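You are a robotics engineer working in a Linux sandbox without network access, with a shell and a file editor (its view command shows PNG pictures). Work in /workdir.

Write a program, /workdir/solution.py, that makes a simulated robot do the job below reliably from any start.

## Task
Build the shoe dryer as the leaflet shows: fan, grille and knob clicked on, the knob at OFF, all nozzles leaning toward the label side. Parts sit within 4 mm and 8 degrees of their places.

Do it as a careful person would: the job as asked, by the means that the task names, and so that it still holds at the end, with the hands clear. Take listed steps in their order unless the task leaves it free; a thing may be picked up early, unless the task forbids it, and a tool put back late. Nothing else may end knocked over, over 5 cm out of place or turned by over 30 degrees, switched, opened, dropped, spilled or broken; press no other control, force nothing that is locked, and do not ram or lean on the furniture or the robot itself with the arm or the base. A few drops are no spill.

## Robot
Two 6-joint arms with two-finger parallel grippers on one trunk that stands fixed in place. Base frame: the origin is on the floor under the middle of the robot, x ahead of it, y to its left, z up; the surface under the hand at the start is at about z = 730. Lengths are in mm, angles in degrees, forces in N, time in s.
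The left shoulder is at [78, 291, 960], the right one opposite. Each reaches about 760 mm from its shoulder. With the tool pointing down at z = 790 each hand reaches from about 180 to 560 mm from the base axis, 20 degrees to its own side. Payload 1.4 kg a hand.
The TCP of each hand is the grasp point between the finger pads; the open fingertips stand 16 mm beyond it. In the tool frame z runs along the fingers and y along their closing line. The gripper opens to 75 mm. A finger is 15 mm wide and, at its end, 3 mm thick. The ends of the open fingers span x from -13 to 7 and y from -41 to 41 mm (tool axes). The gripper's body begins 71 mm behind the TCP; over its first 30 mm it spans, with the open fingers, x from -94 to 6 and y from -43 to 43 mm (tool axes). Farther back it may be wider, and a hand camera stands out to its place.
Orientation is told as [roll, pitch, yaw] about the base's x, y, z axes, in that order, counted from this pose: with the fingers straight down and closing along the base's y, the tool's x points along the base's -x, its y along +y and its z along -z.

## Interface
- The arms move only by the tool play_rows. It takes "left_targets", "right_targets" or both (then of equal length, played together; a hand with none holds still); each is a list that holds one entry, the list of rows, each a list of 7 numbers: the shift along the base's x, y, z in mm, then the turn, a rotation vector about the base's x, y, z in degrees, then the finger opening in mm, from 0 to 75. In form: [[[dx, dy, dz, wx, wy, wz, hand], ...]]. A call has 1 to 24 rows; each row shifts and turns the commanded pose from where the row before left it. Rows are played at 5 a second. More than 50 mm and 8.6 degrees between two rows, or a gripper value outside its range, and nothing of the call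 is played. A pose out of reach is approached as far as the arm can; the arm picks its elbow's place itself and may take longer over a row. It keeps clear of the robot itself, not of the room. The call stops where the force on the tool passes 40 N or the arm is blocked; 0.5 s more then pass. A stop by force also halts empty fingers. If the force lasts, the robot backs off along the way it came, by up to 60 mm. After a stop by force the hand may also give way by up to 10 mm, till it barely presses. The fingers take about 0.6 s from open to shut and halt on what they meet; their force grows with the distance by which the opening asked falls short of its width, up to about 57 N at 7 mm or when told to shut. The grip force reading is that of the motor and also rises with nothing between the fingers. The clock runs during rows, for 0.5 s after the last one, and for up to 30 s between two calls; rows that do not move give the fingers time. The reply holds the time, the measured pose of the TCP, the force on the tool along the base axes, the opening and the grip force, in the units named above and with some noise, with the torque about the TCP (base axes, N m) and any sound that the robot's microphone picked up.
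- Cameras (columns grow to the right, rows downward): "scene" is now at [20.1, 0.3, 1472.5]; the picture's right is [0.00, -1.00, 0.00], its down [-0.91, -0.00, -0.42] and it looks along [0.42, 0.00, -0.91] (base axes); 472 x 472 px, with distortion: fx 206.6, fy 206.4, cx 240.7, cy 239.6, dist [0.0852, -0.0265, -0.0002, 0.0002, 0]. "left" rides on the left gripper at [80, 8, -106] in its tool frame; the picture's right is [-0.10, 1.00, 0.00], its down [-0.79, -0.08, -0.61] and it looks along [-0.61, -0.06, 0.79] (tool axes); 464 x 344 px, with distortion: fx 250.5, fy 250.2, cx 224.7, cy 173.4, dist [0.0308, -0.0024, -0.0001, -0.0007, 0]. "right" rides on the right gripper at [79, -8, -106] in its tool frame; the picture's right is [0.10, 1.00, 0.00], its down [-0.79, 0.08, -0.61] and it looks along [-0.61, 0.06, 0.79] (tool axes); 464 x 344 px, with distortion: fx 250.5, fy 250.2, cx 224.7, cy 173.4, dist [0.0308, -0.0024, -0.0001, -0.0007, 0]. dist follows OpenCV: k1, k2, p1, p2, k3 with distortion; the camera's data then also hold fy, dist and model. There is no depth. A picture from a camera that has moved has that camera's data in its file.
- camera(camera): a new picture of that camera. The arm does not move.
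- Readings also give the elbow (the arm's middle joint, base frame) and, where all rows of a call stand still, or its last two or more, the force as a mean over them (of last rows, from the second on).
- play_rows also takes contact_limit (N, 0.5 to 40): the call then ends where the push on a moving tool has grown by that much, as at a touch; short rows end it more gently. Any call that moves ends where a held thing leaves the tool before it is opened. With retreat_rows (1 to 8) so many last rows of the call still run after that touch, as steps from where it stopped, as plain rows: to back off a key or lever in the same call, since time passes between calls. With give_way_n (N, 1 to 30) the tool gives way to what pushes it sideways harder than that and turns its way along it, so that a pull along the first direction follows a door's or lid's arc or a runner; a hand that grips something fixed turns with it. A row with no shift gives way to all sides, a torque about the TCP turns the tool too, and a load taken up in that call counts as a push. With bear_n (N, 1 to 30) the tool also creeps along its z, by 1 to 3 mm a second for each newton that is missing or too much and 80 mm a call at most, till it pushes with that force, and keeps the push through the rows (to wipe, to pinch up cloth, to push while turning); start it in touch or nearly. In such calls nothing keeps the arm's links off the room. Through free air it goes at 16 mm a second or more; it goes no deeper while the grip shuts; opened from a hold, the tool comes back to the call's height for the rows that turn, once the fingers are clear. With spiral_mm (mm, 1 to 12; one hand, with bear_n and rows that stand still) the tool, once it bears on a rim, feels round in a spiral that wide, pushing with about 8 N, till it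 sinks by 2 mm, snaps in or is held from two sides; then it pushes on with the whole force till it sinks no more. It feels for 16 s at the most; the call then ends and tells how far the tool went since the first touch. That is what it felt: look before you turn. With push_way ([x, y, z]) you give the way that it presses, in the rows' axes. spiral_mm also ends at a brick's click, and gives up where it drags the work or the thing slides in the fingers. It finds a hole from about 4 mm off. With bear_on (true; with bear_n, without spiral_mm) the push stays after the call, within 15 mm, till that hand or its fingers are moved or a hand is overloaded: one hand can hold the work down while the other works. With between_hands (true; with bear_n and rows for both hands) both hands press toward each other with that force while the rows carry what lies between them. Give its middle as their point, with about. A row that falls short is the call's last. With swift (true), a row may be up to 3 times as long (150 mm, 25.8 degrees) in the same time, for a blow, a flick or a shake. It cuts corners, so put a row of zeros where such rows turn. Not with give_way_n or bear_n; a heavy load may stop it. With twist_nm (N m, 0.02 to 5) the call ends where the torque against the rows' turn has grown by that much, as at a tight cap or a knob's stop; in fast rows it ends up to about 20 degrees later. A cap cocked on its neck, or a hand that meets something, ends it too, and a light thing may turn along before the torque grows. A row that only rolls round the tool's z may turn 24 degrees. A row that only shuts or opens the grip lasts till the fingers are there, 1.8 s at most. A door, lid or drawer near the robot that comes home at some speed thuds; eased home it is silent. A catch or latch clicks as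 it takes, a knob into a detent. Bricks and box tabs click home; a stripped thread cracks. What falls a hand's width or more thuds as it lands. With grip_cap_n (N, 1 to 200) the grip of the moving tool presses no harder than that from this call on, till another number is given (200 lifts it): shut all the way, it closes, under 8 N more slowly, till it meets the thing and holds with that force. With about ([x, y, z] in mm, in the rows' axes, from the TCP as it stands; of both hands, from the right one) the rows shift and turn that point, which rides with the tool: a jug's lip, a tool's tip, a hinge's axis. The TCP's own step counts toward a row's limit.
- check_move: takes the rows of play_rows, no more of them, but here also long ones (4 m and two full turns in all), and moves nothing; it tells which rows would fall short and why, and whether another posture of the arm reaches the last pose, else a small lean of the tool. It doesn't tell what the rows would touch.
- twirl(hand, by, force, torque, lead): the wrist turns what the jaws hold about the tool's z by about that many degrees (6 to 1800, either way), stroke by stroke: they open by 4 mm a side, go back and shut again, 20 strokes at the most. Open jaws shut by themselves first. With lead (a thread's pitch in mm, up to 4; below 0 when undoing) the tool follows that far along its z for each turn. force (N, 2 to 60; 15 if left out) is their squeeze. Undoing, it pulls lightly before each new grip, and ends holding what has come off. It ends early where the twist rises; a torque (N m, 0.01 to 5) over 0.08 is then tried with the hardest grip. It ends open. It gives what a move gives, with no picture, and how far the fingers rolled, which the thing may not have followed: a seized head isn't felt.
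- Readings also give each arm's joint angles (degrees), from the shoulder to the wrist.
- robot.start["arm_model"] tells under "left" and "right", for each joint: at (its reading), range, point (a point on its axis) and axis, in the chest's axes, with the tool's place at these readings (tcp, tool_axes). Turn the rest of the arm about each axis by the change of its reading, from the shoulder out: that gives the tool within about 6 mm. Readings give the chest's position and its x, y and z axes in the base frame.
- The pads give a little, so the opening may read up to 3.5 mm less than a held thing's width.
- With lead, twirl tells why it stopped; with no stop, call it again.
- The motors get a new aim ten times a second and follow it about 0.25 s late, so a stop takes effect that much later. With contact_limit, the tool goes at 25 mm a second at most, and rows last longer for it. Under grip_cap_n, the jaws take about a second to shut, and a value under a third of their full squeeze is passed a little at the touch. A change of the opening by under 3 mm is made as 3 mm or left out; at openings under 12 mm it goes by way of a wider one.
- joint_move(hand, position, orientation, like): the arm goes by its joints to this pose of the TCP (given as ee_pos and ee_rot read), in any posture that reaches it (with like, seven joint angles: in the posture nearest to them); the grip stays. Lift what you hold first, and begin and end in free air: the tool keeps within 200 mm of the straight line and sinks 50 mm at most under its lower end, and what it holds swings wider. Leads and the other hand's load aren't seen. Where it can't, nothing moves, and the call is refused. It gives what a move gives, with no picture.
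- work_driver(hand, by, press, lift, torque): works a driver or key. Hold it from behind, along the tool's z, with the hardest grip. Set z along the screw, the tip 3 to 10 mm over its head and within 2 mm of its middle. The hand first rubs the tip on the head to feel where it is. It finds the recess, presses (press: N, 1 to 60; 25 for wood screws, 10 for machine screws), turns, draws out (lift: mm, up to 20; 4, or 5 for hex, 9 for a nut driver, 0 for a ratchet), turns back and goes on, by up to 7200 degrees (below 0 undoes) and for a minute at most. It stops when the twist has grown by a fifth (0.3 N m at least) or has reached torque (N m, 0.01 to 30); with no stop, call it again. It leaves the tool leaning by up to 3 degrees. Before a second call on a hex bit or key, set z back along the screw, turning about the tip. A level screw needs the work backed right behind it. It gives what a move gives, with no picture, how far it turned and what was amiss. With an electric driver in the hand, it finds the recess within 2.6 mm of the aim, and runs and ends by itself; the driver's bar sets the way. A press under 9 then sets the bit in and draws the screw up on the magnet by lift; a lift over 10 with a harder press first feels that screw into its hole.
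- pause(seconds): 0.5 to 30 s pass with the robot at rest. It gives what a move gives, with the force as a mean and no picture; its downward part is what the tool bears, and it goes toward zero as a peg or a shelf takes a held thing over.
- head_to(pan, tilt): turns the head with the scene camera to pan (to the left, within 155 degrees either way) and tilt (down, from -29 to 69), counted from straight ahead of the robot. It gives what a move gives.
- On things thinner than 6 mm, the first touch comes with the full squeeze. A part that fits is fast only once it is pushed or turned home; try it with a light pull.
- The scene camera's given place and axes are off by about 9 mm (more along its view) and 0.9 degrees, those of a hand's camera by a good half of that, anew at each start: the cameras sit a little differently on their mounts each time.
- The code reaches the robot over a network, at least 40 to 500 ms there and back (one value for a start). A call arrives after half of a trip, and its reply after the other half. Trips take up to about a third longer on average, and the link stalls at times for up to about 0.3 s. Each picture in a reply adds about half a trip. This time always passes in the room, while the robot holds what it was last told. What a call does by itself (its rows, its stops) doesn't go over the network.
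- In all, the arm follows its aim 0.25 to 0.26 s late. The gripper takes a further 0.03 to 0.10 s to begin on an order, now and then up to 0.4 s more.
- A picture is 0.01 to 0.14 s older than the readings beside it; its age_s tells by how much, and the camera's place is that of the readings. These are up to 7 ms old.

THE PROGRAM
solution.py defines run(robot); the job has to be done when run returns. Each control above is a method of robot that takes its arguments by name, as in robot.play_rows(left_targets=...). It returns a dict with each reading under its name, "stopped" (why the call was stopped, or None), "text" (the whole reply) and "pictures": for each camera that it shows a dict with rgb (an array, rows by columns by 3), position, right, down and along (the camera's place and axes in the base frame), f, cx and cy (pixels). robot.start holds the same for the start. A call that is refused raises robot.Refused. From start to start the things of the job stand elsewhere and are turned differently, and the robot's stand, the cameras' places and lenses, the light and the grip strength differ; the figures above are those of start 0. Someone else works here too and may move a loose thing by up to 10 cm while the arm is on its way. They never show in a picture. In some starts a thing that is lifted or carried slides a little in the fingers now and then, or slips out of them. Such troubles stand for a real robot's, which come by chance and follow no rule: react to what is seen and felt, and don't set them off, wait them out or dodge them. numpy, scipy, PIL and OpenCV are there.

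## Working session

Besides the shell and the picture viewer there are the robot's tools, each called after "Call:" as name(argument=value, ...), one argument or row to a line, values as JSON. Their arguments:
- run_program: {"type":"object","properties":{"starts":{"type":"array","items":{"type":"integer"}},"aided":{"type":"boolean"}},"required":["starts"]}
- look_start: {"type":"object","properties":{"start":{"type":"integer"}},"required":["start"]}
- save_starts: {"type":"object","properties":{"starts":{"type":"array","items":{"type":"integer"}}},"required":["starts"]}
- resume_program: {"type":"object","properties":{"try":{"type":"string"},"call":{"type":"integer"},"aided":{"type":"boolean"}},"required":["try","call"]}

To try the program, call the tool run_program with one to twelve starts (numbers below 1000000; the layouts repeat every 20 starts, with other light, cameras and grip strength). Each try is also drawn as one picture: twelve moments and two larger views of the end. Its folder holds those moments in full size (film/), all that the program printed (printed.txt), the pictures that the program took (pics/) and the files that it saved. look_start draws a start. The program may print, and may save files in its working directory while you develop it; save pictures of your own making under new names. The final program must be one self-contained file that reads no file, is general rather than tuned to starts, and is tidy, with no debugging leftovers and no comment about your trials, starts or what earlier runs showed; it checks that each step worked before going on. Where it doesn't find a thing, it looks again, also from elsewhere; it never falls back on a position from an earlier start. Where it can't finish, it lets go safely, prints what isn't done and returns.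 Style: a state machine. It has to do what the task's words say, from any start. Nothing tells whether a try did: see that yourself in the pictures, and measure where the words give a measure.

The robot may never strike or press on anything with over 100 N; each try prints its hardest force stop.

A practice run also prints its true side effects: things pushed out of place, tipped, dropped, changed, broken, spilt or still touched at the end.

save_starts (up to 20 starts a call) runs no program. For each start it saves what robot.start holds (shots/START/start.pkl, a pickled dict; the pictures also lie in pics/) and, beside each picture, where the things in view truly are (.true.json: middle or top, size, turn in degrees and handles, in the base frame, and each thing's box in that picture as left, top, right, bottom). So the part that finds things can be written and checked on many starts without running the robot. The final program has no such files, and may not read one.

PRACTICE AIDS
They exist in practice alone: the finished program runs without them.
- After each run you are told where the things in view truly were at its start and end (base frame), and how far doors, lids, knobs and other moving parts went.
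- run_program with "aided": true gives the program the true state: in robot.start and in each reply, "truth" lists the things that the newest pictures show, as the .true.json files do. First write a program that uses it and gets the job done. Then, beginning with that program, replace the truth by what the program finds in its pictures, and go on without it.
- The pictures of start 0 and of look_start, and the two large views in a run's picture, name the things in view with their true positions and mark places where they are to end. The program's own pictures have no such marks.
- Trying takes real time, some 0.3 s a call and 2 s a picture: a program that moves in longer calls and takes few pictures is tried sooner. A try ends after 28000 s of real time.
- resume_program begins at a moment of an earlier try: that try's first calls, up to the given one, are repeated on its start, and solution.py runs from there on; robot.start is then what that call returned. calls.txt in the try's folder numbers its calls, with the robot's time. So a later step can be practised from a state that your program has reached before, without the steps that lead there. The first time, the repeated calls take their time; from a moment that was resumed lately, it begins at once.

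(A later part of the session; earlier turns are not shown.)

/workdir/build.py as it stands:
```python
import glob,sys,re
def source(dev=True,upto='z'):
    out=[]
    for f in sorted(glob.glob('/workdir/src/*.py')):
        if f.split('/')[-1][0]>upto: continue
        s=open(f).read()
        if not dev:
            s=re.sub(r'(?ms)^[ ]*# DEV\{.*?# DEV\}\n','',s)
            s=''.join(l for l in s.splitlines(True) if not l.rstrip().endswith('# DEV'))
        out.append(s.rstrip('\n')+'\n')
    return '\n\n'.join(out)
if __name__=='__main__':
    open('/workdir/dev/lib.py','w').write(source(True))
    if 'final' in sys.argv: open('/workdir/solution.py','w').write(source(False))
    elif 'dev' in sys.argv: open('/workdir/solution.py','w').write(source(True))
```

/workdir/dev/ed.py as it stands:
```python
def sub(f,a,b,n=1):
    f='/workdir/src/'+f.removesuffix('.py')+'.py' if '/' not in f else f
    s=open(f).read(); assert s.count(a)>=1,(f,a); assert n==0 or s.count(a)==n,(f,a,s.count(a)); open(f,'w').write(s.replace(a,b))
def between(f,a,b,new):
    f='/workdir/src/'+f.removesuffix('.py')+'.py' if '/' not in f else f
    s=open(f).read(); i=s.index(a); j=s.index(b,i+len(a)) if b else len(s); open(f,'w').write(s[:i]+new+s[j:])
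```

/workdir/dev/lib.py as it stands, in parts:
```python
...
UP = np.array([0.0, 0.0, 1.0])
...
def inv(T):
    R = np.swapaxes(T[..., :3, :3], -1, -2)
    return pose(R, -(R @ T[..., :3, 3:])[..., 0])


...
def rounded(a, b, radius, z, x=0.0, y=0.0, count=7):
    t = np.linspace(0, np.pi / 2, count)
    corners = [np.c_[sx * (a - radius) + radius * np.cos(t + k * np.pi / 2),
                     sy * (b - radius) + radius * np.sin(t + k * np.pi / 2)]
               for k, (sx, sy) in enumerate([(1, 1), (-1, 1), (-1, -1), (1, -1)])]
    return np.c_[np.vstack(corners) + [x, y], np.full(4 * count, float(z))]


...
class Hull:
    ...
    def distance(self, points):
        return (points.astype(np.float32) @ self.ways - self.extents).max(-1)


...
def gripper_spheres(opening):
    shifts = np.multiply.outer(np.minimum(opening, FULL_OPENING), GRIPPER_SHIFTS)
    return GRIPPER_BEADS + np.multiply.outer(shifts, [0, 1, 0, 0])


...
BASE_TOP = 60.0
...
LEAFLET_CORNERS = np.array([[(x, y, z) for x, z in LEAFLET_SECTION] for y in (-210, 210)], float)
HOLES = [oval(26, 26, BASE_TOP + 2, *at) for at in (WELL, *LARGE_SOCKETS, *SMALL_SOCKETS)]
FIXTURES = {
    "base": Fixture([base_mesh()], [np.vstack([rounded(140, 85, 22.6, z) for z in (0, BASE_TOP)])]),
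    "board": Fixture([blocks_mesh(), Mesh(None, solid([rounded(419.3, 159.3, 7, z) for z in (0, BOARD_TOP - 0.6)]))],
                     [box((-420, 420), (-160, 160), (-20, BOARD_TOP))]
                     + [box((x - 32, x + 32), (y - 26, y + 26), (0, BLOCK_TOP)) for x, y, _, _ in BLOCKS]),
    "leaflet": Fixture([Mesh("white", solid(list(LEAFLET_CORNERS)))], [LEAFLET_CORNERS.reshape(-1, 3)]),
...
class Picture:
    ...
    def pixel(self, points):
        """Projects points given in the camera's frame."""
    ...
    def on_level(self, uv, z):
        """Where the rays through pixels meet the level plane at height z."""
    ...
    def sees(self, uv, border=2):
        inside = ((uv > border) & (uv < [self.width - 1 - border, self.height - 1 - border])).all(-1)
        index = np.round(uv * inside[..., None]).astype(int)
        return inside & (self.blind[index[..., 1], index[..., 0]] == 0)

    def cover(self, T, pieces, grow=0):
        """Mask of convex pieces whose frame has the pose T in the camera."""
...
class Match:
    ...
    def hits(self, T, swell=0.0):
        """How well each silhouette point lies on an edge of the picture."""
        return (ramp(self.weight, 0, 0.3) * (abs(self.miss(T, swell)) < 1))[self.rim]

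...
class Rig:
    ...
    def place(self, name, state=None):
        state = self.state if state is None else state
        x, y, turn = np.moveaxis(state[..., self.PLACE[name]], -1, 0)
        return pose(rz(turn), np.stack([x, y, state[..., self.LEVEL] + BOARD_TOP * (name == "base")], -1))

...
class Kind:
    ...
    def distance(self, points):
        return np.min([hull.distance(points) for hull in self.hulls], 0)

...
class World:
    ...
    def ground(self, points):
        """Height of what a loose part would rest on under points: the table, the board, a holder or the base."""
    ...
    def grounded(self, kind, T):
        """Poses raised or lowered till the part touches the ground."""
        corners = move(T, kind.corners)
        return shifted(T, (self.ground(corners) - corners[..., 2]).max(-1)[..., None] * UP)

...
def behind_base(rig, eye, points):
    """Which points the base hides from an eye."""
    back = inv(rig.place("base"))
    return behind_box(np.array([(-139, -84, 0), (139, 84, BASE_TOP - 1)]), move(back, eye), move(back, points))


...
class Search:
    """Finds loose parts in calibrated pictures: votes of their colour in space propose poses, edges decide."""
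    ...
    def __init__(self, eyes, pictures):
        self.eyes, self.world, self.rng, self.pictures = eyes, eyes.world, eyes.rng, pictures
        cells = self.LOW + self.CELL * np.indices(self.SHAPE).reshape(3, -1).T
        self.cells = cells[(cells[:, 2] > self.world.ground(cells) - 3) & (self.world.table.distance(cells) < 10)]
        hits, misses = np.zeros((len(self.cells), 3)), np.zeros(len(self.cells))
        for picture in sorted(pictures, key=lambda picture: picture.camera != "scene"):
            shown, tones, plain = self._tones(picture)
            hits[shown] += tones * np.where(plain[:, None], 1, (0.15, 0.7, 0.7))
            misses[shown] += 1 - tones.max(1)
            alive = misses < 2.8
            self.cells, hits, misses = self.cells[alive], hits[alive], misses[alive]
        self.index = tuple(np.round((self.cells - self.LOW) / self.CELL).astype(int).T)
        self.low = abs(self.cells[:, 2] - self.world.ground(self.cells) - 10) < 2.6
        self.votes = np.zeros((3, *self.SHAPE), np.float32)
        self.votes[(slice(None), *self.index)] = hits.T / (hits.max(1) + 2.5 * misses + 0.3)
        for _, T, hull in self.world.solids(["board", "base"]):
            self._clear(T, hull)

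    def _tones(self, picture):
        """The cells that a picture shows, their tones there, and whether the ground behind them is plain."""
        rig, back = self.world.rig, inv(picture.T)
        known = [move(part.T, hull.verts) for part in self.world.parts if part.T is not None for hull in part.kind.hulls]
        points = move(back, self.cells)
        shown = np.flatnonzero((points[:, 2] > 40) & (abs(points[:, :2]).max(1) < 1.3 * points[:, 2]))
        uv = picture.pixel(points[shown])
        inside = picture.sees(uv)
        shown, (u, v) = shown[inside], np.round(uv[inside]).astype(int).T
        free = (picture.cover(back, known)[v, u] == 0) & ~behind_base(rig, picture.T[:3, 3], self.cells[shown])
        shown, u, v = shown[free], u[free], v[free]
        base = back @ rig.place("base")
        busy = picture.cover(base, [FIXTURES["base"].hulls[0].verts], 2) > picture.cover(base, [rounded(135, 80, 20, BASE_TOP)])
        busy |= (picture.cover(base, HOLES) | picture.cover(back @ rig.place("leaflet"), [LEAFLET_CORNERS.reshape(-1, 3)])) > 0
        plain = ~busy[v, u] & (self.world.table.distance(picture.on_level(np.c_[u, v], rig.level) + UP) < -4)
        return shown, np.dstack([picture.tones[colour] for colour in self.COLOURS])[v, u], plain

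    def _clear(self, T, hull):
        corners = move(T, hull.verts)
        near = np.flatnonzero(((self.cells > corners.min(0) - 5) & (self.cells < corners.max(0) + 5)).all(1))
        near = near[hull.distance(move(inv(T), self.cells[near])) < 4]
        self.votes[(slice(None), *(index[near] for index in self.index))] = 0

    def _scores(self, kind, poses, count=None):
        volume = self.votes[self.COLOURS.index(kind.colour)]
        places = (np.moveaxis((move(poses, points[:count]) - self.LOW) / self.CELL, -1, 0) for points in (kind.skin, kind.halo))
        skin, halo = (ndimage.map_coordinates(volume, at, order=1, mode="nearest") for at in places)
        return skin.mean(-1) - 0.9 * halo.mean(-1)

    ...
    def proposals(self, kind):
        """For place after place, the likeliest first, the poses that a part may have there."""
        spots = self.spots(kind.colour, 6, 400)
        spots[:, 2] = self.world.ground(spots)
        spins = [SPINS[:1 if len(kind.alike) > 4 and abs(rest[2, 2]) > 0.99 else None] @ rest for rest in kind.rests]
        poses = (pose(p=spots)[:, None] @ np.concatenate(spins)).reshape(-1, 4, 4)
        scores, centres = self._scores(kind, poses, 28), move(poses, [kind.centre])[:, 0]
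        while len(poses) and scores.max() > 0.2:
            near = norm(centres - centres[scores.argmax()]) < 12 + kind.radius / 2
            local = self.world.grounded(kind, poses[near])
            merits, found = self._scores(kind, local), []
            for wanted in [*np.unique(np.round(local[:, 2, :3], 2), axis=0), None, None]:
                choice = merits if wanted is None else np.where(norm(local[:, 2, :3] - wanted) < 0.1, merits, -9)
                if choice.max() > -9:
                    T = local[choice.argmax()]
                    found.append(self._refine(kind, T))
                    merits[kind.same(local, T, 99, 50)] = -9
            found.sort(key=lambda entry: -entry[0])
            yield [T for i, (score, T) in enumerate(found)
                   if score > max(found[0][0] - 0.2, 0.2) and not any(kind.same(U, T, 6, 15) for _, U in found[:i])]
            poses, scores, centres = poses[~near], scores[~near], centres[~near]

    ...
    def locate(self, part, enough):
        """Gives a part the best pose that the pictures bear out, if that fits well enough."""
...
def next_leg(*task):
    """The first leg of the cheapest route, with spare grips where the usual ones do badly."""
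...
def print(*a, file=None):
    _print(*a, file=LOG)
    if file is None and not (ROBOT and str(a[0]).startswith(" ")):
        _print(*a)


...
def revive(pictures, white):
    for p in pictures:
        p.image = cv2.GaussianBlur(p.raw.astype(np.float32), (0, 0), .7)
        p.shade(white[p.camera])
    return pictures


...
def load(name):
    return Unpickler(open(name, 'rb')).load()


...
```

```bash
cd /workdir; cat src/z_dev.py | head -120; ls runs/050_start46 | head -40
```

```text
# DEV{
SHOTS = []


def show(picture, items, label):
    sc = 2
    im = (255 * (picture.raw[..., ::-1] / 255.) ** .7).astype(np.uint8)
    im = cv2.resize(im, None, fx=sc, fy=sc, interpolation=cv2.INTER_CUBIC)
    for meshes, T in items:
        M = Match(picture, meshes, T, 2, [(m, U) for ms, U in items if ms is not meshes for m in ms[:1]], spacing=4)
        uv = (picture.pixel(move(T, M.points)) + .5) * sc - .5
        for u, o in zip(uv, (abs(M.miss(T)) < 1) & (M.weight > .15)):
            cv2.circle(im, (int(round(u[0])), int(round(u[1]))), 1, (0, 255, 0) if o else (0, 0, 255), -1)
    if picture.camera != 'scene':
        im = cv2.rotate(im, cv2.ROTATE_180)
    label = '%03d %s' % (len(SHOTS), label)
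    cv2.putText(im, label, (4, 24), 0, .9, (0, 255, 255), 2)
    print('    shot', label, file=LOG)
    if ROBOT: cv2.imwrite('dbg_%03d.jpg' % len(SHOTS), im)
    SHOTS.append(label)


import copyreg, pickle, re, os, time
np.set_printoptions(precision=2, suppress=True, linewidth=200)


def kind_named(name):
    return next(k for k in globals().values() if isinstance(k, Kind) and k.name == name)


copyreg.pickle(Kind, lambda k: (kind_named, (k.name,)))


class Counted:
    def __init__(self, robot, calls=0):
        self.robot, self.calls, self.start, self.Refused = robot, calls, robot.start, robot.Refused

    def __getattr__(self, name):
        if name.startswith('__') or name == 'robot':

        def call(**kw):
            self.calls += 1
            self.last = getattr(self.robot, name)(**kw)
            return self.last
        return call

    def __reduce__(self):
        return the_robot, (self.calls,)


ROBOT = []


def the_robot(calls):
    if ROBOT:
        ROBOT[0].calls = calls
        return ROBOT[0]


class Log:
    def write(self, text):
        if ROBOT:
            with open('log.txt', 'a') as f:
                f.write(text)


LOG = Log()
_print = print


def print(*a, file=None):
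    _print(*a, file=LOG)
    if file is None and not (ROBOT and str(a[0]).startswith(" ")):
        _print(*a)


def strip(pictures):
    out = [copy.copy(p) for p in pictures]
    for p in out:
        p.image = p.tones = p.bright = None
    return out


def revive(pictures, white):
    for p in pictures:
        p.image = cv2.GaussianBlur(p.raw.astype(np.float32), (0, 0), .7)
        p.shade(white[p.camera])
    return pictures


def save(obj, name):
    import sys
    module = sys.modules.setdefault(__name__, type(sys)(__name__))
    module.__dict__.update({k: v for k, v in globals().items() if not k.startswith('__')})
    pickle.dump(obj, open(name, 'wb'))


def note(job):
    robot = ROBOT[0]
    print(robot.calls, job.state.name, max(a.reply['time_s'] for a in job.arms.values()), file=LOG)
    if job.state.name in ('FIND', 'CHOOSE', 'INSERT', 'PUT_DOWN', 'INSPECT'):
        twin = copy.copy(job)
        twin.refused, twin.pictures = None, strip(job.pictures)
        for a in job.arms.values():
            a.reply = {k: v for k, v in a.reply.items() if k != 'pictures'}
        save(twin, 'state%d.pkl' % robot.calls)


def dump(job, pictures):
    save((job.world, job.eyes.white, strip(pictures)), 'find%d.pkl' % ROBOT[0].calls)


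class Unpickler(pickle.Unpickler):
    def find_class(self, module, name):
        return globals()[name] if name in globals() and not module.startswith(('numpy', 'scipy', 'builtins')) else super().find_class(module, name)


def load(name):
    return Unpickler(open(name, 'rb')).load()
calls.txt
dbg_000.jpg
dbg_001.jpg
dbg_002.jpg
dbg_003.jpg
dbg_004.jpg
dbg_005.jpg
dbg_006.jpg
dbg_007.jpg
dbg_008.jpg
dbg_009.jpg
dbg_010.jpg
dbg_011.jpg
dbg_012.jpg
dbg_013.jpg
dbg_014.jpg
dbg_015.jpg
dbg_016.jpg
dbg_017.jpg
dbg_018.jpg
dbg_019.jpg
dbg_020.jpg
dbg_021.jpg
dbg_022.jpg
dbg_023.jpg
dbg_024.jpg
dbg_025.jpg
dbg_026.jpg
dbg_027.jpg
dbg_028.jpg
dbg_029.jpg
dbg_030.jpg
dbg_031.jpg
dbg_032.jpg
dbg_033.jpg
dbg_034.jpg
dbg_035.jpg
dbg_036.jpg
dbg_037.jpg
dbg_038.jpg
```

```bash
cd /workdir; grep -n "def ground" -A12 src/g_world.py | head -40; grep -n "def distance" -A10 src/*.py | head -40; grep -n "self.table" src/*.py; grep -n "^def move" -A6 src/a_geometry.py; grep -n "def shade" -B22 -A22 src/d_vision.py
```

```text
28:    def ground(self, points):
29-        """Height of what a loose part would rest on under points: the table, the board, a holder or the base."""
30-        on_board, on_base = (move(inv(self.rig.place(name)), points)[..., :2] for name in ("board", "base"))
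31-        height = BOARD_TOP * (abs(on_board) < BOARD_SIZE).all(-1)
32-        near = (abs(on_board[..., 1] - BLOCKS[0][1]) < 25)
33-        for x, y, a, b in BLOCKS:
34-            on_block = near & (abs(on_board[..., 0] - x) < 31)
35-            height[on_block] = np.where(norm((on_board[on_block] - (x, y)) / (a + 5, b + 5)) < 1, BLOCK_TOP - SPIGOT, BLOCK_TOP)
36-        height[(abs(on_base) < (137, 82)).all(-1)] = BOARD_TOP + BASE_TOP
37-        return self.rig.level + height
38-
39:    def grounded(self, kind, T):
40-        """Poses raised or lowered till the part touches the ground."""
41-        corners = move(T, kind.corners)
42-        return shifted(T, (self.ground(corners) - corners[..., 2]).max(-1)[..., None] * UP)
43-
44-    def likelihood(self, kind, T):
45-        """How likely a loose part is to lie so: hardly in the air, over a hole, on the fan's hub, or where it was looked for in vain."""
46-        holes = move(self.rig.place("base"), [hole.mean(0) for hole in HOLES])
47-        doubts = [0.5 * (norm((holes - move(T, kind.centre)) * LEVEL).min() < 14), 0.4 * (kind is FAN and T[2, 2] < -0.4),
48-                  0.2 * any(other is kind and kind.same(T, place, 8, 20) for other, place in self.refuted)]
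49-        return ramp(abs(self.grounded(kind, T)[2, 3] - T[2, 3]), 22, 5) * np.prod(1 - np.array(doubts))
50-
51-    def room(self, centres, radii, solids, floor=None):
src/b_mesh.py:118:    def distance(self, points):
src/b_mesh.py-119-        return (points.astype(np.float32) @ self.ways - self.extents).max(-1)
src/b_mesh.py-120-
src/b_mesh.py-121-
src/b_mesh.py-122-def beads(start, end, radius, step):
src/b_mesh.py-123-    """A row of spheres, each as x, y, z and radius."""
src/b_mesh.py-124-    start, end = np.array(start, float), np.array(end, float)
src/b_mesh.py-125-    centres = np.linspace(start, end, int(np.ceil(norm(end - start) / step)) + 1)
src/b_mesh.py-126-    return np.c_[centres, np.full(len(centres), float(radius))]
src/b_mesh.py-127-
src/b_mesh.py-128-
--
src/f_parts.py:64:    def distance(self, points):
src/f_parts.py-65-        return np.min([hull.distance(points) for hull in self.hulls], 0)
src/f_parts.py-66-
src/f_parts.py-67-    def usable(self, grips):
src/f_parts.py-68-        """The grips in which the part is clear of the open gripper, and touches only the pads of the closed one."""
src/f_parts.py-69-        for share, margin in ((1, 1.5), (0, -2.5)):
src/f_parts.py-70-            spheres = gripper_spheres(grips.widths + share * grips.gaps)
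src/f_parts.py-71-            gaps = [(self.distance(move(T, s[:, :3])) - s[:, 3]).min() for T, s in zip(grips.tools, spheres)]
src/f_parts.py-72-            grips = grips.only(np.array(gaps) > margin)
src/f_parts.py-73-        return grips._replace(squeezes=np.minimum(grips.squeezes, self.squeeze))
src/f_parts.py-74-
src/g_world.py:10:        self.rig, self.parts, self.table, self.refuted = rig, [], None, []
62:def move(T, points):
63-    """Applies one pose to any array of points, or a stack of poses to a list of points."""
64-    if T.ndim == 2:
65-        return np.asarray(points) @ T[:3, :3].T + T[:3, 3]
66-    return np.asarray(points) @ np.swapaxes(T[..., :3, :3], -1, -2) + T[..., None, :3, 3]
67-
68-
75-
76-    def cover_box(self, corners, z):
77-        """Mask of the pixels in which a box, square to the room's axes, hides the level plane at height z."""
78-        uv = np.moveaxis(np.mgrid[1.5:self.height:4, 1.5:self.width:4][::-1], 0, -1)
79-        hidden = behind_box(corners, self.T[:3, 3], self.on_level(uv, z)).astype(np.uint8)
80-        return cv2.dilate(cv2.resize(hidden, (self.width, self.height), interpolation=cv2.INTER_NEAREST), np.ones((7, 7), np.uint8))
81-
82-    def cover_beads(self, centres, radii):
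83-        """Mask of spheres in the room."""
84-        mask, centres = np.zeros_like(self.blind), move(inv(self.T), centres)
85-        for centre, radius in zip(centres, radii):
86-            if centre[2] > radius / 2 and norm(centre[:2]) < 1.7 * centre[2] + 2 * radius:
87-                rim = unit(oval(1, 1, 0, count=12) @ turn_onto(UP, centre).T) * radius + centre
88-                mask |= self.cover(np.eye(4), [rim])
89-        return mask
90-
91-    def white_at(self, points):
92-        """The colour of the brighter pixels among those that show these points."""
93-        uv = self.project(points)
94-        colours = self.sample(self.image, uv[None])[0][self.sees(uv)]
95-        return np.median(colours[colours[:, 1] >= np.percentile(colours[:, 1], 60)], 0)
96-
97:    def shade(self, white):
98-        """Works out how much each pixel is like each colour of the job."""
99-        light = np.log((self.image + 4) / (white + 4)).astype(np.float32)
100-        red, blue = light[..., 0] - light[..., 1], light[..., 2] - light[..., 1]
101-        bright, warm = np.exp(light[..., 1]), red - blue
102-        tint = warm * ramp(bright, 0.02, 0.33)
103-        neutral, orange = ramp(tint, 0.25, 0.08) * ramp(tint, -0.55, -0.3), ramp(red, 0.36, 0.56)
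104-        self.bright = bright
105-        if self.camera in SIDE:
106-            orange = cv2.morphologyEx(orange, cv2.MORPH_CLOSE, VENT_SLOT)
107-        self.tones = {"white": neutral * ramp(bright, 0.45, 0.75), "dark": neutral * ramp(bright, 0.95, 0.65),
108-                      "orange": orange, "blue": ramp(warm, -0.3, -0.7),
109-                      "wood": ramp(-blue - red, -0.02, 0.1) * ramp(warm, 0.2, 0.35) * (1 - orange)}
110-
111-    def find_edges(self, uv, normals, rim, reach, colour):
112-        """Offset along each normal to the likeliest edge, and that edge's strength."""
113-        offsets = np.arange(-np.ceil(reach) - 2, np.ceil(reach) + 2.1, 0.5)
114-        line = uv[:, None] + normals[:, None] * offsets[:, None]
115-        along = (normals[:, ::-1] * [1, -1])[:, None]
116-        colours = sum(self.sample(self.image, line + k * along) for k in (-1, 0, 1)) / 3
117-        slope = norm(colours[:, 2:] - colours[:, :-2])
118-        before, here, after = slope[:, 2:-4], slope[:, 3:-3], slope[:, 4:-2]
119-        offsets = offsets[4:-4]
```

```bash
cd /workdir; cat dev/ed.py; cat > /tmp/e1.py <<'E'
from ed import *
sub('i_find','''        cells = self.LOW + self.CELL * np.indices(self.SHAPE).reshape(3, -1).T
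        self.cells = cells[(cells[:, 2] > self.world.ground(cells) - 3) & (self.world.table.distance(cells) < 10)]
''','''        slabs = np.array_split(self.LOW + self.CELL * np.indices(self.SHAPE).reshape(3, -1).T, 30)
        self.cells = np.vstack([cells[(cells[:, 2] > self.world.ground(cells) - 3) & (self.world.table.distance(cells) < 10)]
                                for cells in slabs])
''')
E
cd dev; PYTHONPATH=. python3 /tmp/e1.py; cd ..; python3 build.py >/dev/null; cd dev; timeout 550 python3 t90.py 2>&1 | grep -v '^  '
```

```text
def sub(f,a,b,n=1):
    f='/workdir/src/'+f.removesuffix('.py')+'.py' if '/' not in f else f
    s=open(f).read(); assert s.count(a)>=1,(f,a); assert n==0 or s.count(a)==n,(f,a,s.count(a)); open(f,'w').write(s.replace(a,b))
def between(f,a,b,new):
    f='/workdir/src/'+f.removesuffix('.py')+'.py' if '/' not in f else f
    s=open(f).read(); i=s.index(a); j=s.index(b,i+len(a)) if b else len(s); open(f,'w').write(s[:i]+new+s[j:])
import rss 144 hwm 170
loaded rss 244 hwm 244 20
search rss 324 hwm 630 3.445054531097412 310
long tube rss 326 hwm 630 0.3 55
long tube rss 326 hwm 630 0.8 52
short tube rss 326 hwm 630 5.8 49
short tube rss 326 hwm 630 6.9 48
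grille rss 326 hwm 630 7.9 36
fan rss 326 hwm 630 10.5 41
knob rss 326 hwm 630 7.5 34
large nozzle rss 310 hwm 630 0.8 132
large nozzle rss 310 hwm 630 9.4 112
small nozzle rss 358 hwm 630 1.2 95
small nozzle rss 310 hwm 630 0.7 112
filter rss 310 hwm 630 7.1 34
```

```bash
cd /workdir; grep -c slabs dev/lib.py; sed -n '/^class Hull/,/^def beads/p' src/b_mesh.py; cat > dev/t91.py <<'E'
import tracemalloc,sys
import lib
from lib import *
w,white,P=lib.load('/workdir/runs/050_start46/find136.pkl');revive(P,white)
job=lib.load('/workdir/runs/050_start46/state142.pkl')
for p in job.world.parts: p.T=None
job.eyes.white=white
peaks={};last=[None]
def tr(f,e,a):
    if not f.f_code.co_filename.endswith('lib.py'): return
    c,p=tracemalloc.get_traced_memory();tracemalloc.reset_peak()
    if last[0]: peaks[last[0]]=max(peaks.get(last[0],0),p>>20)
    last[0]=(f.f_code.co_name,f.f_lineno);return tr
tracemalloc.start();sys.settrace(tr)
s=Search(job.eyes,P)
sys.settrace(None)
print(len(s.cells),sorted(peaks.items(),key=lambda x:-x[1])[:10])
E
cd dev; python3 t91.py
```

```text
2
class Hull:
    """A convex solid for clearance tests."""

    def __init__(self, points):
        hull = ConvexHull(points)
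        self.verts = hull.points[hull.vertices]
        ways = unit(box(*[(-1, 0, 1)] * 3)[np.arange(27) != 13])
        for normal in hull.equations[:, :3]:
            if (ways @ normal).max() < 0.985:
                ways = np.vstack([ways, normal])
        self.ways = ways.T.astype(np.float32)
        self.extents = (self.verts @ self.ways).max(0).astype(np.float32)

    def distance(self, points):
        return (points.astype(np.float32) @ self.ways - self.extents).max(-1)


def beads(start, end, radius, step):
291029 [(('distance', 301), 310), (('behind_box', 457), 253), (('pixel', 485), 221), (('behind_box', 456), 221), (('pixel', 483), 208), (('pixel', 484), 208), (('behind_box', 455), 204), (('on_level', 497), 195), (('pixel', 482), 189), (('move', 65), 182)]
```

```bash
cd /workdir; cat > /tmp/e1.py <<'E'
from ed import *
sub('i_find','''        slabs = np.array_split(self.LOW + self.CELL * np.indices(self.SHAPE).reshape(3, -1).T, 30)
        self.cells = np.vstack([cells[(cells[:, 2] > self.world.ground(cells) - 3) & (self.world.table.distance(cells) < 10)]
                                for cells in slabs])
''','''        grid = (self.LOW + self.CELL * steps for steps in batches(np.indices(self.SHAPE, np.int16).reshape(3, -1).T))
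        self.cells = np.vstack([cells[(cells[:, 2] > self.world.ground(cells) - 3) & (self.world.table.distance(cells) < 10)]
                                for cells in grid])
''')
sub('i_find','''            shown, tones, plain = self._tones(picture)
            hits[shown] += tones * np.where(plain[:, None], 1, (0.15, 0.7, 0.7))
            misses[shown] += 1 - tones.max(1)
''','''            for shown, tones, plain in self._tones(picture):
                hits[shown] += tones * np.where(plain[:, None], 1, (0.15, 0.7, 0.7))
                misses[shown] += 1 - tones.max(1)
''')
between('i_find','    def _tones(self, picture):','    def _scores(','''    def _tones(self, picture):
        """Batch by batch, the cells that a picture shows, their tones there, and whether the ground behind them is plain."""
        rig, back = self.world.rig, inv(picture.T)
        known = [move(part.T, hull.verts) for part in self.world.parts if part.T is not None for hull in part.kind.hulls]
        taken, base = picture.cover(back, known), back @ rig.place("base")
        busy = picture.cover(base, [FIXTURES["base"].hulls[0].verts], 2) > picture.cover(base, [rounded(135, 80, 20, BASE_TOP)])
        busy |= (picture.cover(base, HOLES) | picture.cover(back @ rig.place("leaflet"), [LEAFLET_CORNERS.reshape(-1, 3)])) > 0
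        tones = np.dstack([picture.tones[colour] for colour in self.COLOURS])
        for batch in batches(np.arange(len(self.cells))):
            points = move(back, self.cells[batch])
            ahead = (points[:, 2] > 40) & (abs(points[:, :2]).max(1) < 1.3 * points[:, 2])
            uv = picture.pixel(points[ahead])
            inside = picture.sees(uv)
            shown, (u, v) = batch[ahead][inside], np.round(uv[inside]).astype(int).T
            free = (taken[v, u] == 0) & ~behind_base(rig, picture.T[:3, 3], self.cells[shown])
            shown, u, v = shown[free], u[free], v[free]
            plain = ~busy[v, u] & (self.world.table.distance(picture.on_level(np.c_[u, v], rig.level) + UP) < -4)
            yield shown, tones[v, u], plain

    def _clear(self, T, hull):
        corners = move(T, hull.verts)
        for near in batches(np.flatnonzero(((self.cells > corners.min(0) - 5) & (self.cells < corners.max(0) + 5)).all(1))):
            near = near[hull.distance(move(inv(T), self.cells[near])) < 4]
            self.votes[(slice(None), *(index[near] for index in self.index))] = 0

''')
sub('i_find','''        scores, centres = self._scores(kind, poses, 28), move(poses, [kind.centre])[:, 0]
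''','''        scores = np.concatenate([self._scores(kind, batch, 28) for batch in batches(poses, 2000)])
        centres = move(poses, [kind.centre])[:, 0]
''')
sub('a_geometry','''def move(T, points):''','''def batches(items, size=20000):
    """An array in pieces, so that work on it needs little memory."""
    return np.array_split(items, len(items) // size + 1)


def move(T, points):''')
E
cd dev; cp lib.py /tmp/lib_a.py; PYTHONPATH=. python3 /tmp/e1.py; cd ..; python3 build.py >/dev/null; cd dev; python3 t91.py; timeout 500 python3 t90.py 2>&1 | grep -v '^  '
```

```text
291029 [(('__init__', 2005), 93), (('distance', 306), 61), (('behind_box', 462), 60), (('pixel', 488), 59), (('pixel', 489), 59), (('pixel', 490), 59), (('behind_box', 460), 59), (('behind_box', 461), 59), (('move', 70), 58), (('pixel', 483), 58)]
import rss 143 hwm 170
loaded rss 242 hwm 242 20
search rss 297 hwm 338 4.108407735824585 93
long tube rss 298 hwm 338 0.4 34
long tube rss 298 hwm 338 0.8 34
short tube rss 298 hwm 338 5.8 36
short tube rss 298 hwm 338 6.8 34
grille rss 298 hwm 338 7.4 34
fan rss 298 hwm 338 10.1 36
knob rss 298 hwm 338 7.2 34
large nozzle rss 308 hwm 407 0.8 132
large nozzle rss 332 hwm 407 9.1 112
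small nozzle rss 291 hwm 407 1.1 95
small nozzle rss 332 hwm 407 0.7 112
filter rss 332 hwm 407 6.9 34
```

```bash
cd /workdir/dev; cat > t91.py <<'E'
import tracemalloc,sys
import lib
from lib import *
w,white,P=lib.load('/workdir/runs/050_start46/find136.pkl');revive(P,white)
job=lib.load('/workdir/runs/050_start46/state142.pkl')
job.eyes.white=white
peaks={};last=[None]
def tr(f,e,a):
    if not f.f_code.co_filename.endswith('lib.py'): return
    c,p=tracemalloc.get_traced_memory();tracemalloc.reset_peak()
    if last[0]: peaks[last[0]]=max(peaks.get(last[0],0),p>>20)
    last[0]=(f.f_code.co_name,f.f_lineno,f.f_back.f_code.co_name,f.f_back.f_lineno);return tr
def measure(name,fn):
    peaks.clear();tracemalloc.start();sys.settrace(tr);fn();sys.settrace(None);tracemalloc.stop()
    print(name,sorted(peaks.items(),key=lambda x:-x[1])[:4])
for step in job.steps:
    for seat in step[:1]:
        part=[p for p in job.world.parts if p.kind is seat.kind][0]
        measure(part.kind.name,lambda:next_leg(job.world,part,job.rig.place('base')@seat.T,seat.depth,None,[]))
for p in job.world.parts: p.T=None
s=Search(job.eyes,P)
measure('loc',lambda:s.locate([p for p in job.world.parts if 'large' in p.kind.name][0],.5))
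E
timeout 560 python3 t91.py 2>&1 | grep -v '^  ' | cut -c1-330
```

```text
fan [(('distance', 306, 'room', 1311), 13), (('room', 1308, 'clearance', 1326), 10), (('norm', 99, 'base_distance', 1346), 8), (('move', 70, 'room', 1310), 7)]
filter [(('room', 1308, 'clearance', 1326), 10), (('distance', 306, 'room', 1311), 10), (('move', 70, 'room', 1310), 7), (('norm', 99, 'base_distance', 1344), 7)]
knob [(('distance', 306, 'room', 1311), 342), (('room', 1308, 'clearance', 1326), 238), (('norm', 99, 'base_distance', 1346), 214), (('norm', 99, 'base_distance', 1344), 204)]
long tube [(('room', 1308, 'clearance', 1326), 10), (('distance', 306, 'room', 1311), 9), (('room', 1302, 'clearance', 1326), 6), (('room', 1303, 'clearance', 1326), 6)]
small nozzle [(('room', 1308, 'clearance', 1326), 10), (('distance', 306, 'room', 1311), 7), (('room', 1302, 'clearance', 1326), 6), (('move', 70, 'room', 1310), 6)]
large nozzle [(('_chain', 2263, '_search', 2279), 24), (('move', 71, '_add_resting_places', 2224), 21), (('room', 1308, 'clearance', 1326), 20), (('_chain', 2262, '_search', 2279), 19)]
loc [(('ground', 1283, 'grounded', 1289), 106), (('move', 70, '<genexpr>', 1277), 102), (('ground', 1281, 'grounded', 1289), 96), (('level', 796, 'ground', 1284), 95)]
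```

```bash
cd /workdir; sed -n '/def room/,$p' src/g_world.py | head -70; grep -n "clearance(" src/*.py; grep -n "self.corners" src/f_parts.py
```

```text
    def room(self, centres, radii, solids, floor=None):
        """For each set of spheres, the gap to the nearest obstacle; gaps over REACH are not told apart."""
        floor = self.rig.level if floor is None else floor
        gaps = np.minimum((centres[..., 2] - radii).min(-1) - floor, self.REACH)
        lows, highs = (centres - radii[:, None]).min(-2), (centres + radii[:, None]).max(-2)
        for owner, T, hull in solids:
            corners = move(T, hull.verts)
            low, high = corners.min(0), corners.max(0)
            sets = np.flatnonzero(np.maximum(low - highs, lows - high).max(-1) < gaps)
            if len(sets):
                apart = np.maximum(low - centres[sets], centres[sets] - high).max(-1) - radii
                rows, columns = np.nonzero(apart < gaps[sets, None])
                points = move(inv(T), centres[sets[rows], columns])
                distance = hull.distance(points)
                if owner == "base":
                    distance = base_distance(points, distance)
                np.minimum.at(gaps, sets[rows], distance - radii[columns])
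        return gaps

    def clearance(self, side, tools, opening, solids, load=None):
        """Gap between the obstacles and an arm at these tool poses, with a load's spheres in the tool frame."""
        spheres = gripper_spheres(opening)
        centres, radii = self.rig.links(side, self.rig.aim(side, tools, rough=True))
        centres, radii = [move(tools, spheres[..., :3]), centres[:, 3:]], [GRIPPER_BEADS[:, 3], radii[3:]]
        if load is not None:
            centres.append(move(tools, load[:, :3]))
            radii.append(load[:, 3])
        guard = TRUNK.distance(move(tools, GUARDED)).min(-1) - 4
        return np.minimum(self.room(np.concatenate(centres, 1), np.concatenate(radii), solids), guard)

    def headroom(self, tools):
        """How far a gripper stays above the height that parts not yet found may have."""
        spheres = gripper_spheres(FULL_OPENING)
        return (move(tools, spheres[:, :3])[..., 2] - spheres[:, 3]).min(-1) - self.unknown_below

    def in_sight(self, eyes, target, solids):
        """Which eyes have a free line to the target."""
        line = target + (eyes - target)[:, None] * np.linspace(0.12, 1, 16)[:, None]
        gaps = np.full(len(eyes), np.inf)
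        for _, T, hull in solids:
            gaps = np.minimum(gaps, hull.distance(move(inv(T), line)).min(-1))
        return gaps > 4


def base_distance(points, to_box):
    """Adds the well, its rim and the knob's shaft to the distance from the base's box."""
    from_well, height = norm(points[:, :2] - WELL), points[:, 2]
    rim = np.maximum(abs(from_well - 24) - 1.5, height - WELL_RIM)
    shaft = np.maximum(norm(points[:, :2] - KNOB_SHAFT) - 3, height - BASE_TOP - 11)
    return np.minimum(np.minimum(rim, shaft), np.maximum(to_box, 22.8 - from_well))


def joint_path(corners):
    """Postures along straight lines in joint space, close enough for clearance tests."""
    path = [corners[0][None]]
    for a, b in zip(corners, corners[1:]):
        count = int(norm((b - a) * [9, 9, 8, 4.5, 3.5, 2.2]) / 16) + 2
        path.append(np.linspace(a, b, count)[1:])
    return np.vstack(path)


def plan_path(world, side, start, goal, opening, solids, load, rng):
    """A joint path that keeps well clear of everything, except near its two ends."""
    ends = np.array([start, goal])
    end_tools = world.rig.tool(side, ends)

    def gaps(tools):
        return np.array([world.clearance(side, tools, opening, solids, load), world.headroom(tools)])

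    end_gaps = gaps(end_tools).T[..., None]
src/g_world.py:70:    def clearance(self, side, tools, opening, solids, load=None):
src/g_world.py:118:        return np.array([world.clearance(side, tools, opening, solids, load), world.headroom(tools)])
src/h_arm.py:97:        gaps = self.world.clearance(self.side, tools, self.opening, solids)
src/h_arm.py:146:            free = np.minimum(self.world.clearance(self.side, tools[chunk], FULL_OPENING, solids), self.world.headroom(tools[chunk])) > 25
src/j_plan.py:58:                gaps = np.min([self.world.clearance(side, place @ grips.tools @ shift, grips.widths + grips.gaps, self.solids) - needed
src/j_plan.py:128:                gaps = self.world.clearance(side, tools, np.tile(openings[grip], 3), self.solids).reshape(3, -1)
src/k_hands.py:89:        gaps = world.clearance(arm.side, shifted(tools, -LIFT * UP), arm.width, world.solids(["board"]), hold.spheres())
src/k_hands.py:100:        gap = self.world.clearance(arm.side, goal[None], arm.width + RELEASE_GAP, self.world.solids())[0]
57:        self.corners = self.verts[thinned(self.verts, 2.5)]
```

```bash
cd /workdir; grep -n "def gripper_spheres" -A8 src/*.py; sed -n 50,62p src/j_plan.py; sed -n 120,131p src/j_plan.py; cat > /tmp/e1.py <<'E'
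from ed import *
sub('g_world','''        """Gap between the obstacles and an arm at these tool poses, with a load's spheres in the tool frame."""
        spheres = gripper_spheres(opening)
''','''        """Gap between the obstacles and an arm at these tool poses, with a load's spheres in the tool frame."""
        pieces = zip(batches(tools, 500), batches(np.broadcast_to(opening, len(tools)), 500))
        return np.concatenate([self._clearance(side, *piece, solids, load) for piece in pieces])

    def _clearance(self, side, tools, openings, solids, load):
        spheres = gripper_spheres(openings)
''')
sub('i_find','''            local = self.world.grounded(kind, poses[near])
            merits, found = self._scores(kind, local), []
''','''            local = np.concatenate([self.world.grounded(kind, batch) for batch in batches(poses[near], 300)])
            merits, found = self._scores(kind, local), []
''')
E
cd dev; PYTHONPATH=. python3 /tmp/e1.py; cd ..; python3 build.py >/dev/null; cd dev; timeout 560 python3 t91.py 2>&1 | grep -v '^  ' | cut -c1-330
```

```text
src/c_fixtures.py:51:def gripper_spheres(opening):
src/c_fixtures.py-52-    shifts = np.multiply.outer(np.minimum(opening, FULL_OPENING), GRIPPER_SHIFTS)
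src/c_fixtures.py-53-    return GRIPPER_BEADS + np.multiply.outer(shifts, [0, 1, 0, 0])
src/c_fixtures.py-54-
src/c_fixtures.py-55-
src/c_fixtures.py-56-def arm_beads(side, q):
src/c_fixtures.py-57-    """Spheres that cover the arm from the shoulder to the wrist's motors."""
src/c_fixtures.py-58-    _, (shoulder, elbow, pitch, swing), outward = arm_chain(side, q)
src/c_fixtures.py-59-    links = [(shoulder, elbow, 48, 6), (elbow, pitch, 56, 6), (pitch, pitch + 60 * outward, 42, 2),
    def _spare_grips(self, place):
        """Some of the part's spare grips that an arm can take freely at a place."""
        spare, found = self.kind.spare_grips(), []
        spare = spare.only(move(place @ spare.tools, GUARDED[:8] * (1, 0.7, 1))[..., 2].min(1) > self.world.rig.level)
        for side in SIDE:
            tools = place @ spare.tools
            grips = spare.only(np.flatnonzero((self.world.rig.reach(side, tools)[1] > 3) & (tools[:, 2, 2] < 0.1))[:1500])
            if len(grips.tools):
                gaps = np.min([self.world.clearance(side, place @ grips.tools @ shift, grips.widths + grips.gaps, self.solids) - needed
                               for shift, needed in ((np.eye(4), 0.5), (BACK_OFF, 6))], 0)
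                grips = self.kind.usable(grips.only(np.flatnonzero(gaps > 0)[:200]))
                found.append(grips.only(np.argsort(grips.costs + np.arange(len(grips.costs)) / 30)[:60]))
        return spare.only(slice(0)).joined(*found)
        twins, arms, grips = np.unravel_index(best[np.isfinite(ranked.flat[best])], ranked.shape)
        lift, openings = (self.depth + LIFT, self.widths + RELEASE_GAP) if place == 1 else (LIFT, self.widths + self.gaps)
        for arm, side in enumerate(SIDE):
            twin, grip = twins[arms == arm], grips[arms == arm]
            if len(grip):
                tools = self.places[place] @ self.handles[twin, grip]
                tools = np.concatenate([tools, tools @ BACK_OFF, shifted(tools, lift * UP)])
                _, room = self.world.rig.reach(side, tools)
                gaps = self.world.clearance(side, tools, np.tile(openings[grip], 3), self.solids).reshape(3, -1)
                room = room.reshape(3, -1).min(0)
                free = (room > 1) & (gaps.min(0) > np.where(self.held[grip], -2, 0.5)) & (gaps[1] > 6)
                eyes = (tools[len(grip):2 * len(grip)] @ self.world.rig.mount[side])[:, :3, 3]
fan [(('distance', 306, 'room', 1311), 13), (('room', 1308, '_clearance', 1330), 10), (('norm', 99, 'base_distance', 1350), 8), (('move', 70, 'room', 1310), 7)]
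filter [(('room', 1308, '_clearance', 1330), 10), (('distance', 306, 'room', 1311), 10), (('move', 70, 'room', 1310), 7), (('norm', 99, 'base_distance', 1348), 7)]
knob [(('distance', 306, 'room', 1311), 110), (('move', 71, '_add_resting_places', 2228), 100), (('_chain', 2267, '_search', 2283), 95), (('room', 1308, '_clearance', 1330), 83)]
long tube [(('room', 1308, '_clearance', 1330), 10), (('distance', 306, 'room', 1311), 9), (('room', 1302, '_clearance', 1330), 6), (('room', 1303, '_clearance', 1330), 6)]
small nozzle [(('room', 1308, '_clearance', 1330), 10), (('distance', 306, 'room', 1311), 7), (('room', 1302, '_clearance', 1330), 6), (('move', 70, 'room', 1310), 6)]
large nozzle [(('_chain', 2267, '_search', 2283), 24), (('move', 71, '_add_resting_places', 2228), 21), (('room', 1308, '_clearance', 1330), 20), (('_chain', 2266, '_search', 2283), 19)]
loc [(('move', 71, '<genexpr>', 2044), 19), (('<genexpr>', 2044, '<genexpr>', 2045), 13), (('ground', 1283, 'grounded', 1289), 13), (('move', 70, '<genexpr>', 1277), 12)]
```

```bash
cd /workdir; sed -n '/def find_in_seat/,$p' src/l_job.py
```

```text
    def find_in_seat(self, seat, search):
        """Sees whether a lost part is in a seat; unless it was pressed home there, it will be fitted anew."""
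        part = next((part for part in self.lost_parts() if part.kind is seat.kind), None)
        if part and seat.part is None and seat.setbacks + seat.pressed:
            home = self.rig.place("base") @ seat.T
            quality, T = self.eyes.fit_loose(part.kind, home, search.pictures, resting=False)
            print('    in seat', part.kind.name, round(quality, 2), step_between(home, T).round(1), file=LOG)  # DEV
            if quality > 0.6 and part.kind.same(T, home, 9, 20):
                search.settle(part, with_line(T, search.pictures)[0] if part.kind is KNOB else T)
                part.last_seen = None
                if seat.pressed and self.sits_right(seat, part):
                    self.accept(seat, part)

    def choose(self):
        """Chooses the next seat of the leaflet's present step, a part for it, and a grip."""
        self.leg = None
        self.overview()
        seats = next(([seat for seat in step if seat.part is None] for step in self.steps if not all(seat.part for seat in step)), [])
        if any(part.last_seen is not None for part in self.lost_parts()):
            raise Setback("a part is no longer where it was")
        if not seats:
            return State.INSPECT
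        base, options = self.rig.place("base"), []
        for seat in seats:
            loose = [part for part in self.world.parts if part.kind is seat.kind and part.T is not None and part.fitted is None]
            alike = [other for other in seats if other.kind is seat.kind]
            loose.sort(key=lambda part: part.centre[1])
            alike.sort(key=lambda other: (base @ other.T)[1, 3])
            crossed = [len(loose) > 1 and rank != alike.index(seat) for rank in range(len(loose))]
            options += [(seat.setbacks // 3 + cross - (base @ seat.T)[0, 3] / 1000, seat, part) for part, cross in zip(loose, crossed)]
        for _, seat, part in sorted(options, key=lambda option: option[0]):
            if seat.setbacks < self.SETBACKS_PER_SEAT:
                self.leg = next_leg(self.world, part, base @ seat.T, seat.depth, None, self.shunned)
                print('  ', seat.kind.name, CHAINS)  # DEV
                if self.leg:
                    self.seat, self.part = seat, part
                    return State.PICK
        for part in {part for _, _, part in options}:
            part.lose()
        self.setbacks += 10
        return State.FIND if self.setbacks < self.SETBACKS_IN_ALL else State.LET_GO

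    def pick(self):
        self.hands.pick(self.part, self.leg)
        return State.CARRY

    def carry(self):
        """Decides, for the grip as it really is, whether the part goes home or is first put down."""
        arm, seat = self.busy_arm, self.seat
        leg = next_leg(self.world, self.part, self.rig.place("base") @ seat.T, seat.depth, arm.held, self.shunned)
        print('   carry', CHAINS, file=LOG)  # DEV
        if leg is None or seat.setbacks >= self.SETBACKS_PER_SEAT or not seat.ready:
            self.hands.abandon(arm)
            raise Setback(f"there is no way on with the {self.part.kind.name} in this grip")
        self.leg = leg
        return State.INSERT if self.leg.final else State.PUT_DOWN

    def put_down(self):
        self.seat.setbacks += 1
        self.hands.put_down(self.busy_arm, self.leg.target)
        return State.CHOOSE

    def insert(self):
        self.hands.insert(self.busy_arm, self.seat, self.leg.target)
        return State.CHECK

    def check(self):
        """Sees whether the part sits right. What has clicked on stays on; the fan cannot be told from its dark well."""
        part, seat = self.part, self.seat
        if seat.clicked or seat.kind is FAN:
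            self.accept(seat, part)
        there = seat.kind is not FAN and self.look_at_seat(self.arms[self.leg.side])
        right = there and self.sits_right(seat, part)
        if part.seat:
            seat.askew = there and not right
        elif not there:
            part.lose()
            raise Setback(f"the {part.kind.name} has not stayed in its seat")
        elif not right:
            raise Setback(f"the {part.kind.name} does not sit right")
        self.accept(seat, part)
        self.shunned = []
        return State.CHOOSE

    def look_at_seat(self, arm):
        """Fits the part that was just let go of; in doubt, again from farther off. Tells whether it is there."""
        part = self.part

        def look(*doubt):
            picture = self.eyes.shoot(arm.side)
            self.eyes.learn(picture, ["base"])
            return self.eyes.refit(picture, part, *doubt)

        there = look(1, 1, 2, 2, 2, 2)
        if not (there and self.sits_right(self.seat, part)):
            part.T = self.rig.place("base") @ self.seat.nearest(inv(self.rig.place("base")) @ part.T)
            if arm.go_view(part.centre, (200, 300), lambda postures, _: norm(postures - arm.joints), (30, 60), [part, "base"]):
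                return look(2, 2, 3, 2, 2, 3)
        return there

    def sits_right(self, seat, part):
        seen = inv(self.rig.place("base")) @ part.T
        ideal = seat.nearest(seen)
        shift = move(seen, part.kind.centre) - move(ideal, part.kind.centre)
        print('   seated', part.kind.name, shift.round(1), step_between(ideal, seen)[3:].round(1))  # DEV
        return norm(shift * (1, 1, 0.75)) < 3.8 and norm(step_between(ideal, seen)[3:]) < 6 and seat.ready

    def accept(self, seat, part):
        """Counts a part as fitted."""
        seat.part, part.seat, part.fitted = part, seat, seat.nearest(inv(self.rig.place("base")) @ part.T)
        self.world.carry_fitted()

    def recover(self):
        if not self.calibrated:
            return State.CALIBRATE
        if self.leg:
            self.seat.setbacks += 1
            self.shunned.append((self.leg.side, (self.leg.target if self.busy_arm else self.leg.source) @ self.leg.grip))
        if self.busy_arm:
            self.busy_arm.held.setbacks += 1
            self.hands.check_hold(self.busy_arm, *JOLTED)
            return State.CARRY
        self.leg = None
        if any(part.last_seen is not None for part in self.lost_parts()):
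            return State.FIND
        return State.CHOOSE

    def inspect(self):
        """Looks the dryer over from both sides; a part that is seen to be out of its seat is fitted again."""
        middle = move(self.rig.place("base"), (0, 0, 120))
        shown = [seat for seat in self.seats if seat.kind not in (FAN, FILTER)]
        faults = collections.Counter()
        for side, arm in self.arms.items():
            arm.set_opening(FULL_OPENING)
            if arm.go_view(middle, (280, 420), lambda postures, _: norm(postures - arm.joints), (30, 60), ["base", *self.world.parts]):
                picture = self.eyes.shoot(side)
                self.eyes.learn(picture, ["base"])
                for seat in shown:
                    seen, share = coverage(picture, seat.kind, seat.part.T, self.eyes.screens(picture, [seat.part]))
                    print('    inspect', seat.kind.name, round(seen, 2), round(share, 2), file=LOG)  # DEV
                    faults[seat] += (seen > 0.5) * (1 if share < 0.5 else -1)
            arm.park()
        for seat in shown:
            if faults[seat] > 0:
                seat.part.lose()
        if not all(seat.part for seat in shown):
            raise Setback("a part has left its seat")
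        return State.LET_GO

    def let_go(self):
        arm = self.busy_arm
        if arm:
            self.hands.check_hold(arm, *JOLTED)
            self.hands.abandon(arm)
        return State.WITHDRAW

    def withdraw(self):
        self.park()
        return State.DONE


def run(robot):
    robot = Counted(robot)  # DEV
    if resumed(robot): return  # DEV
    Job(robot).run()
```

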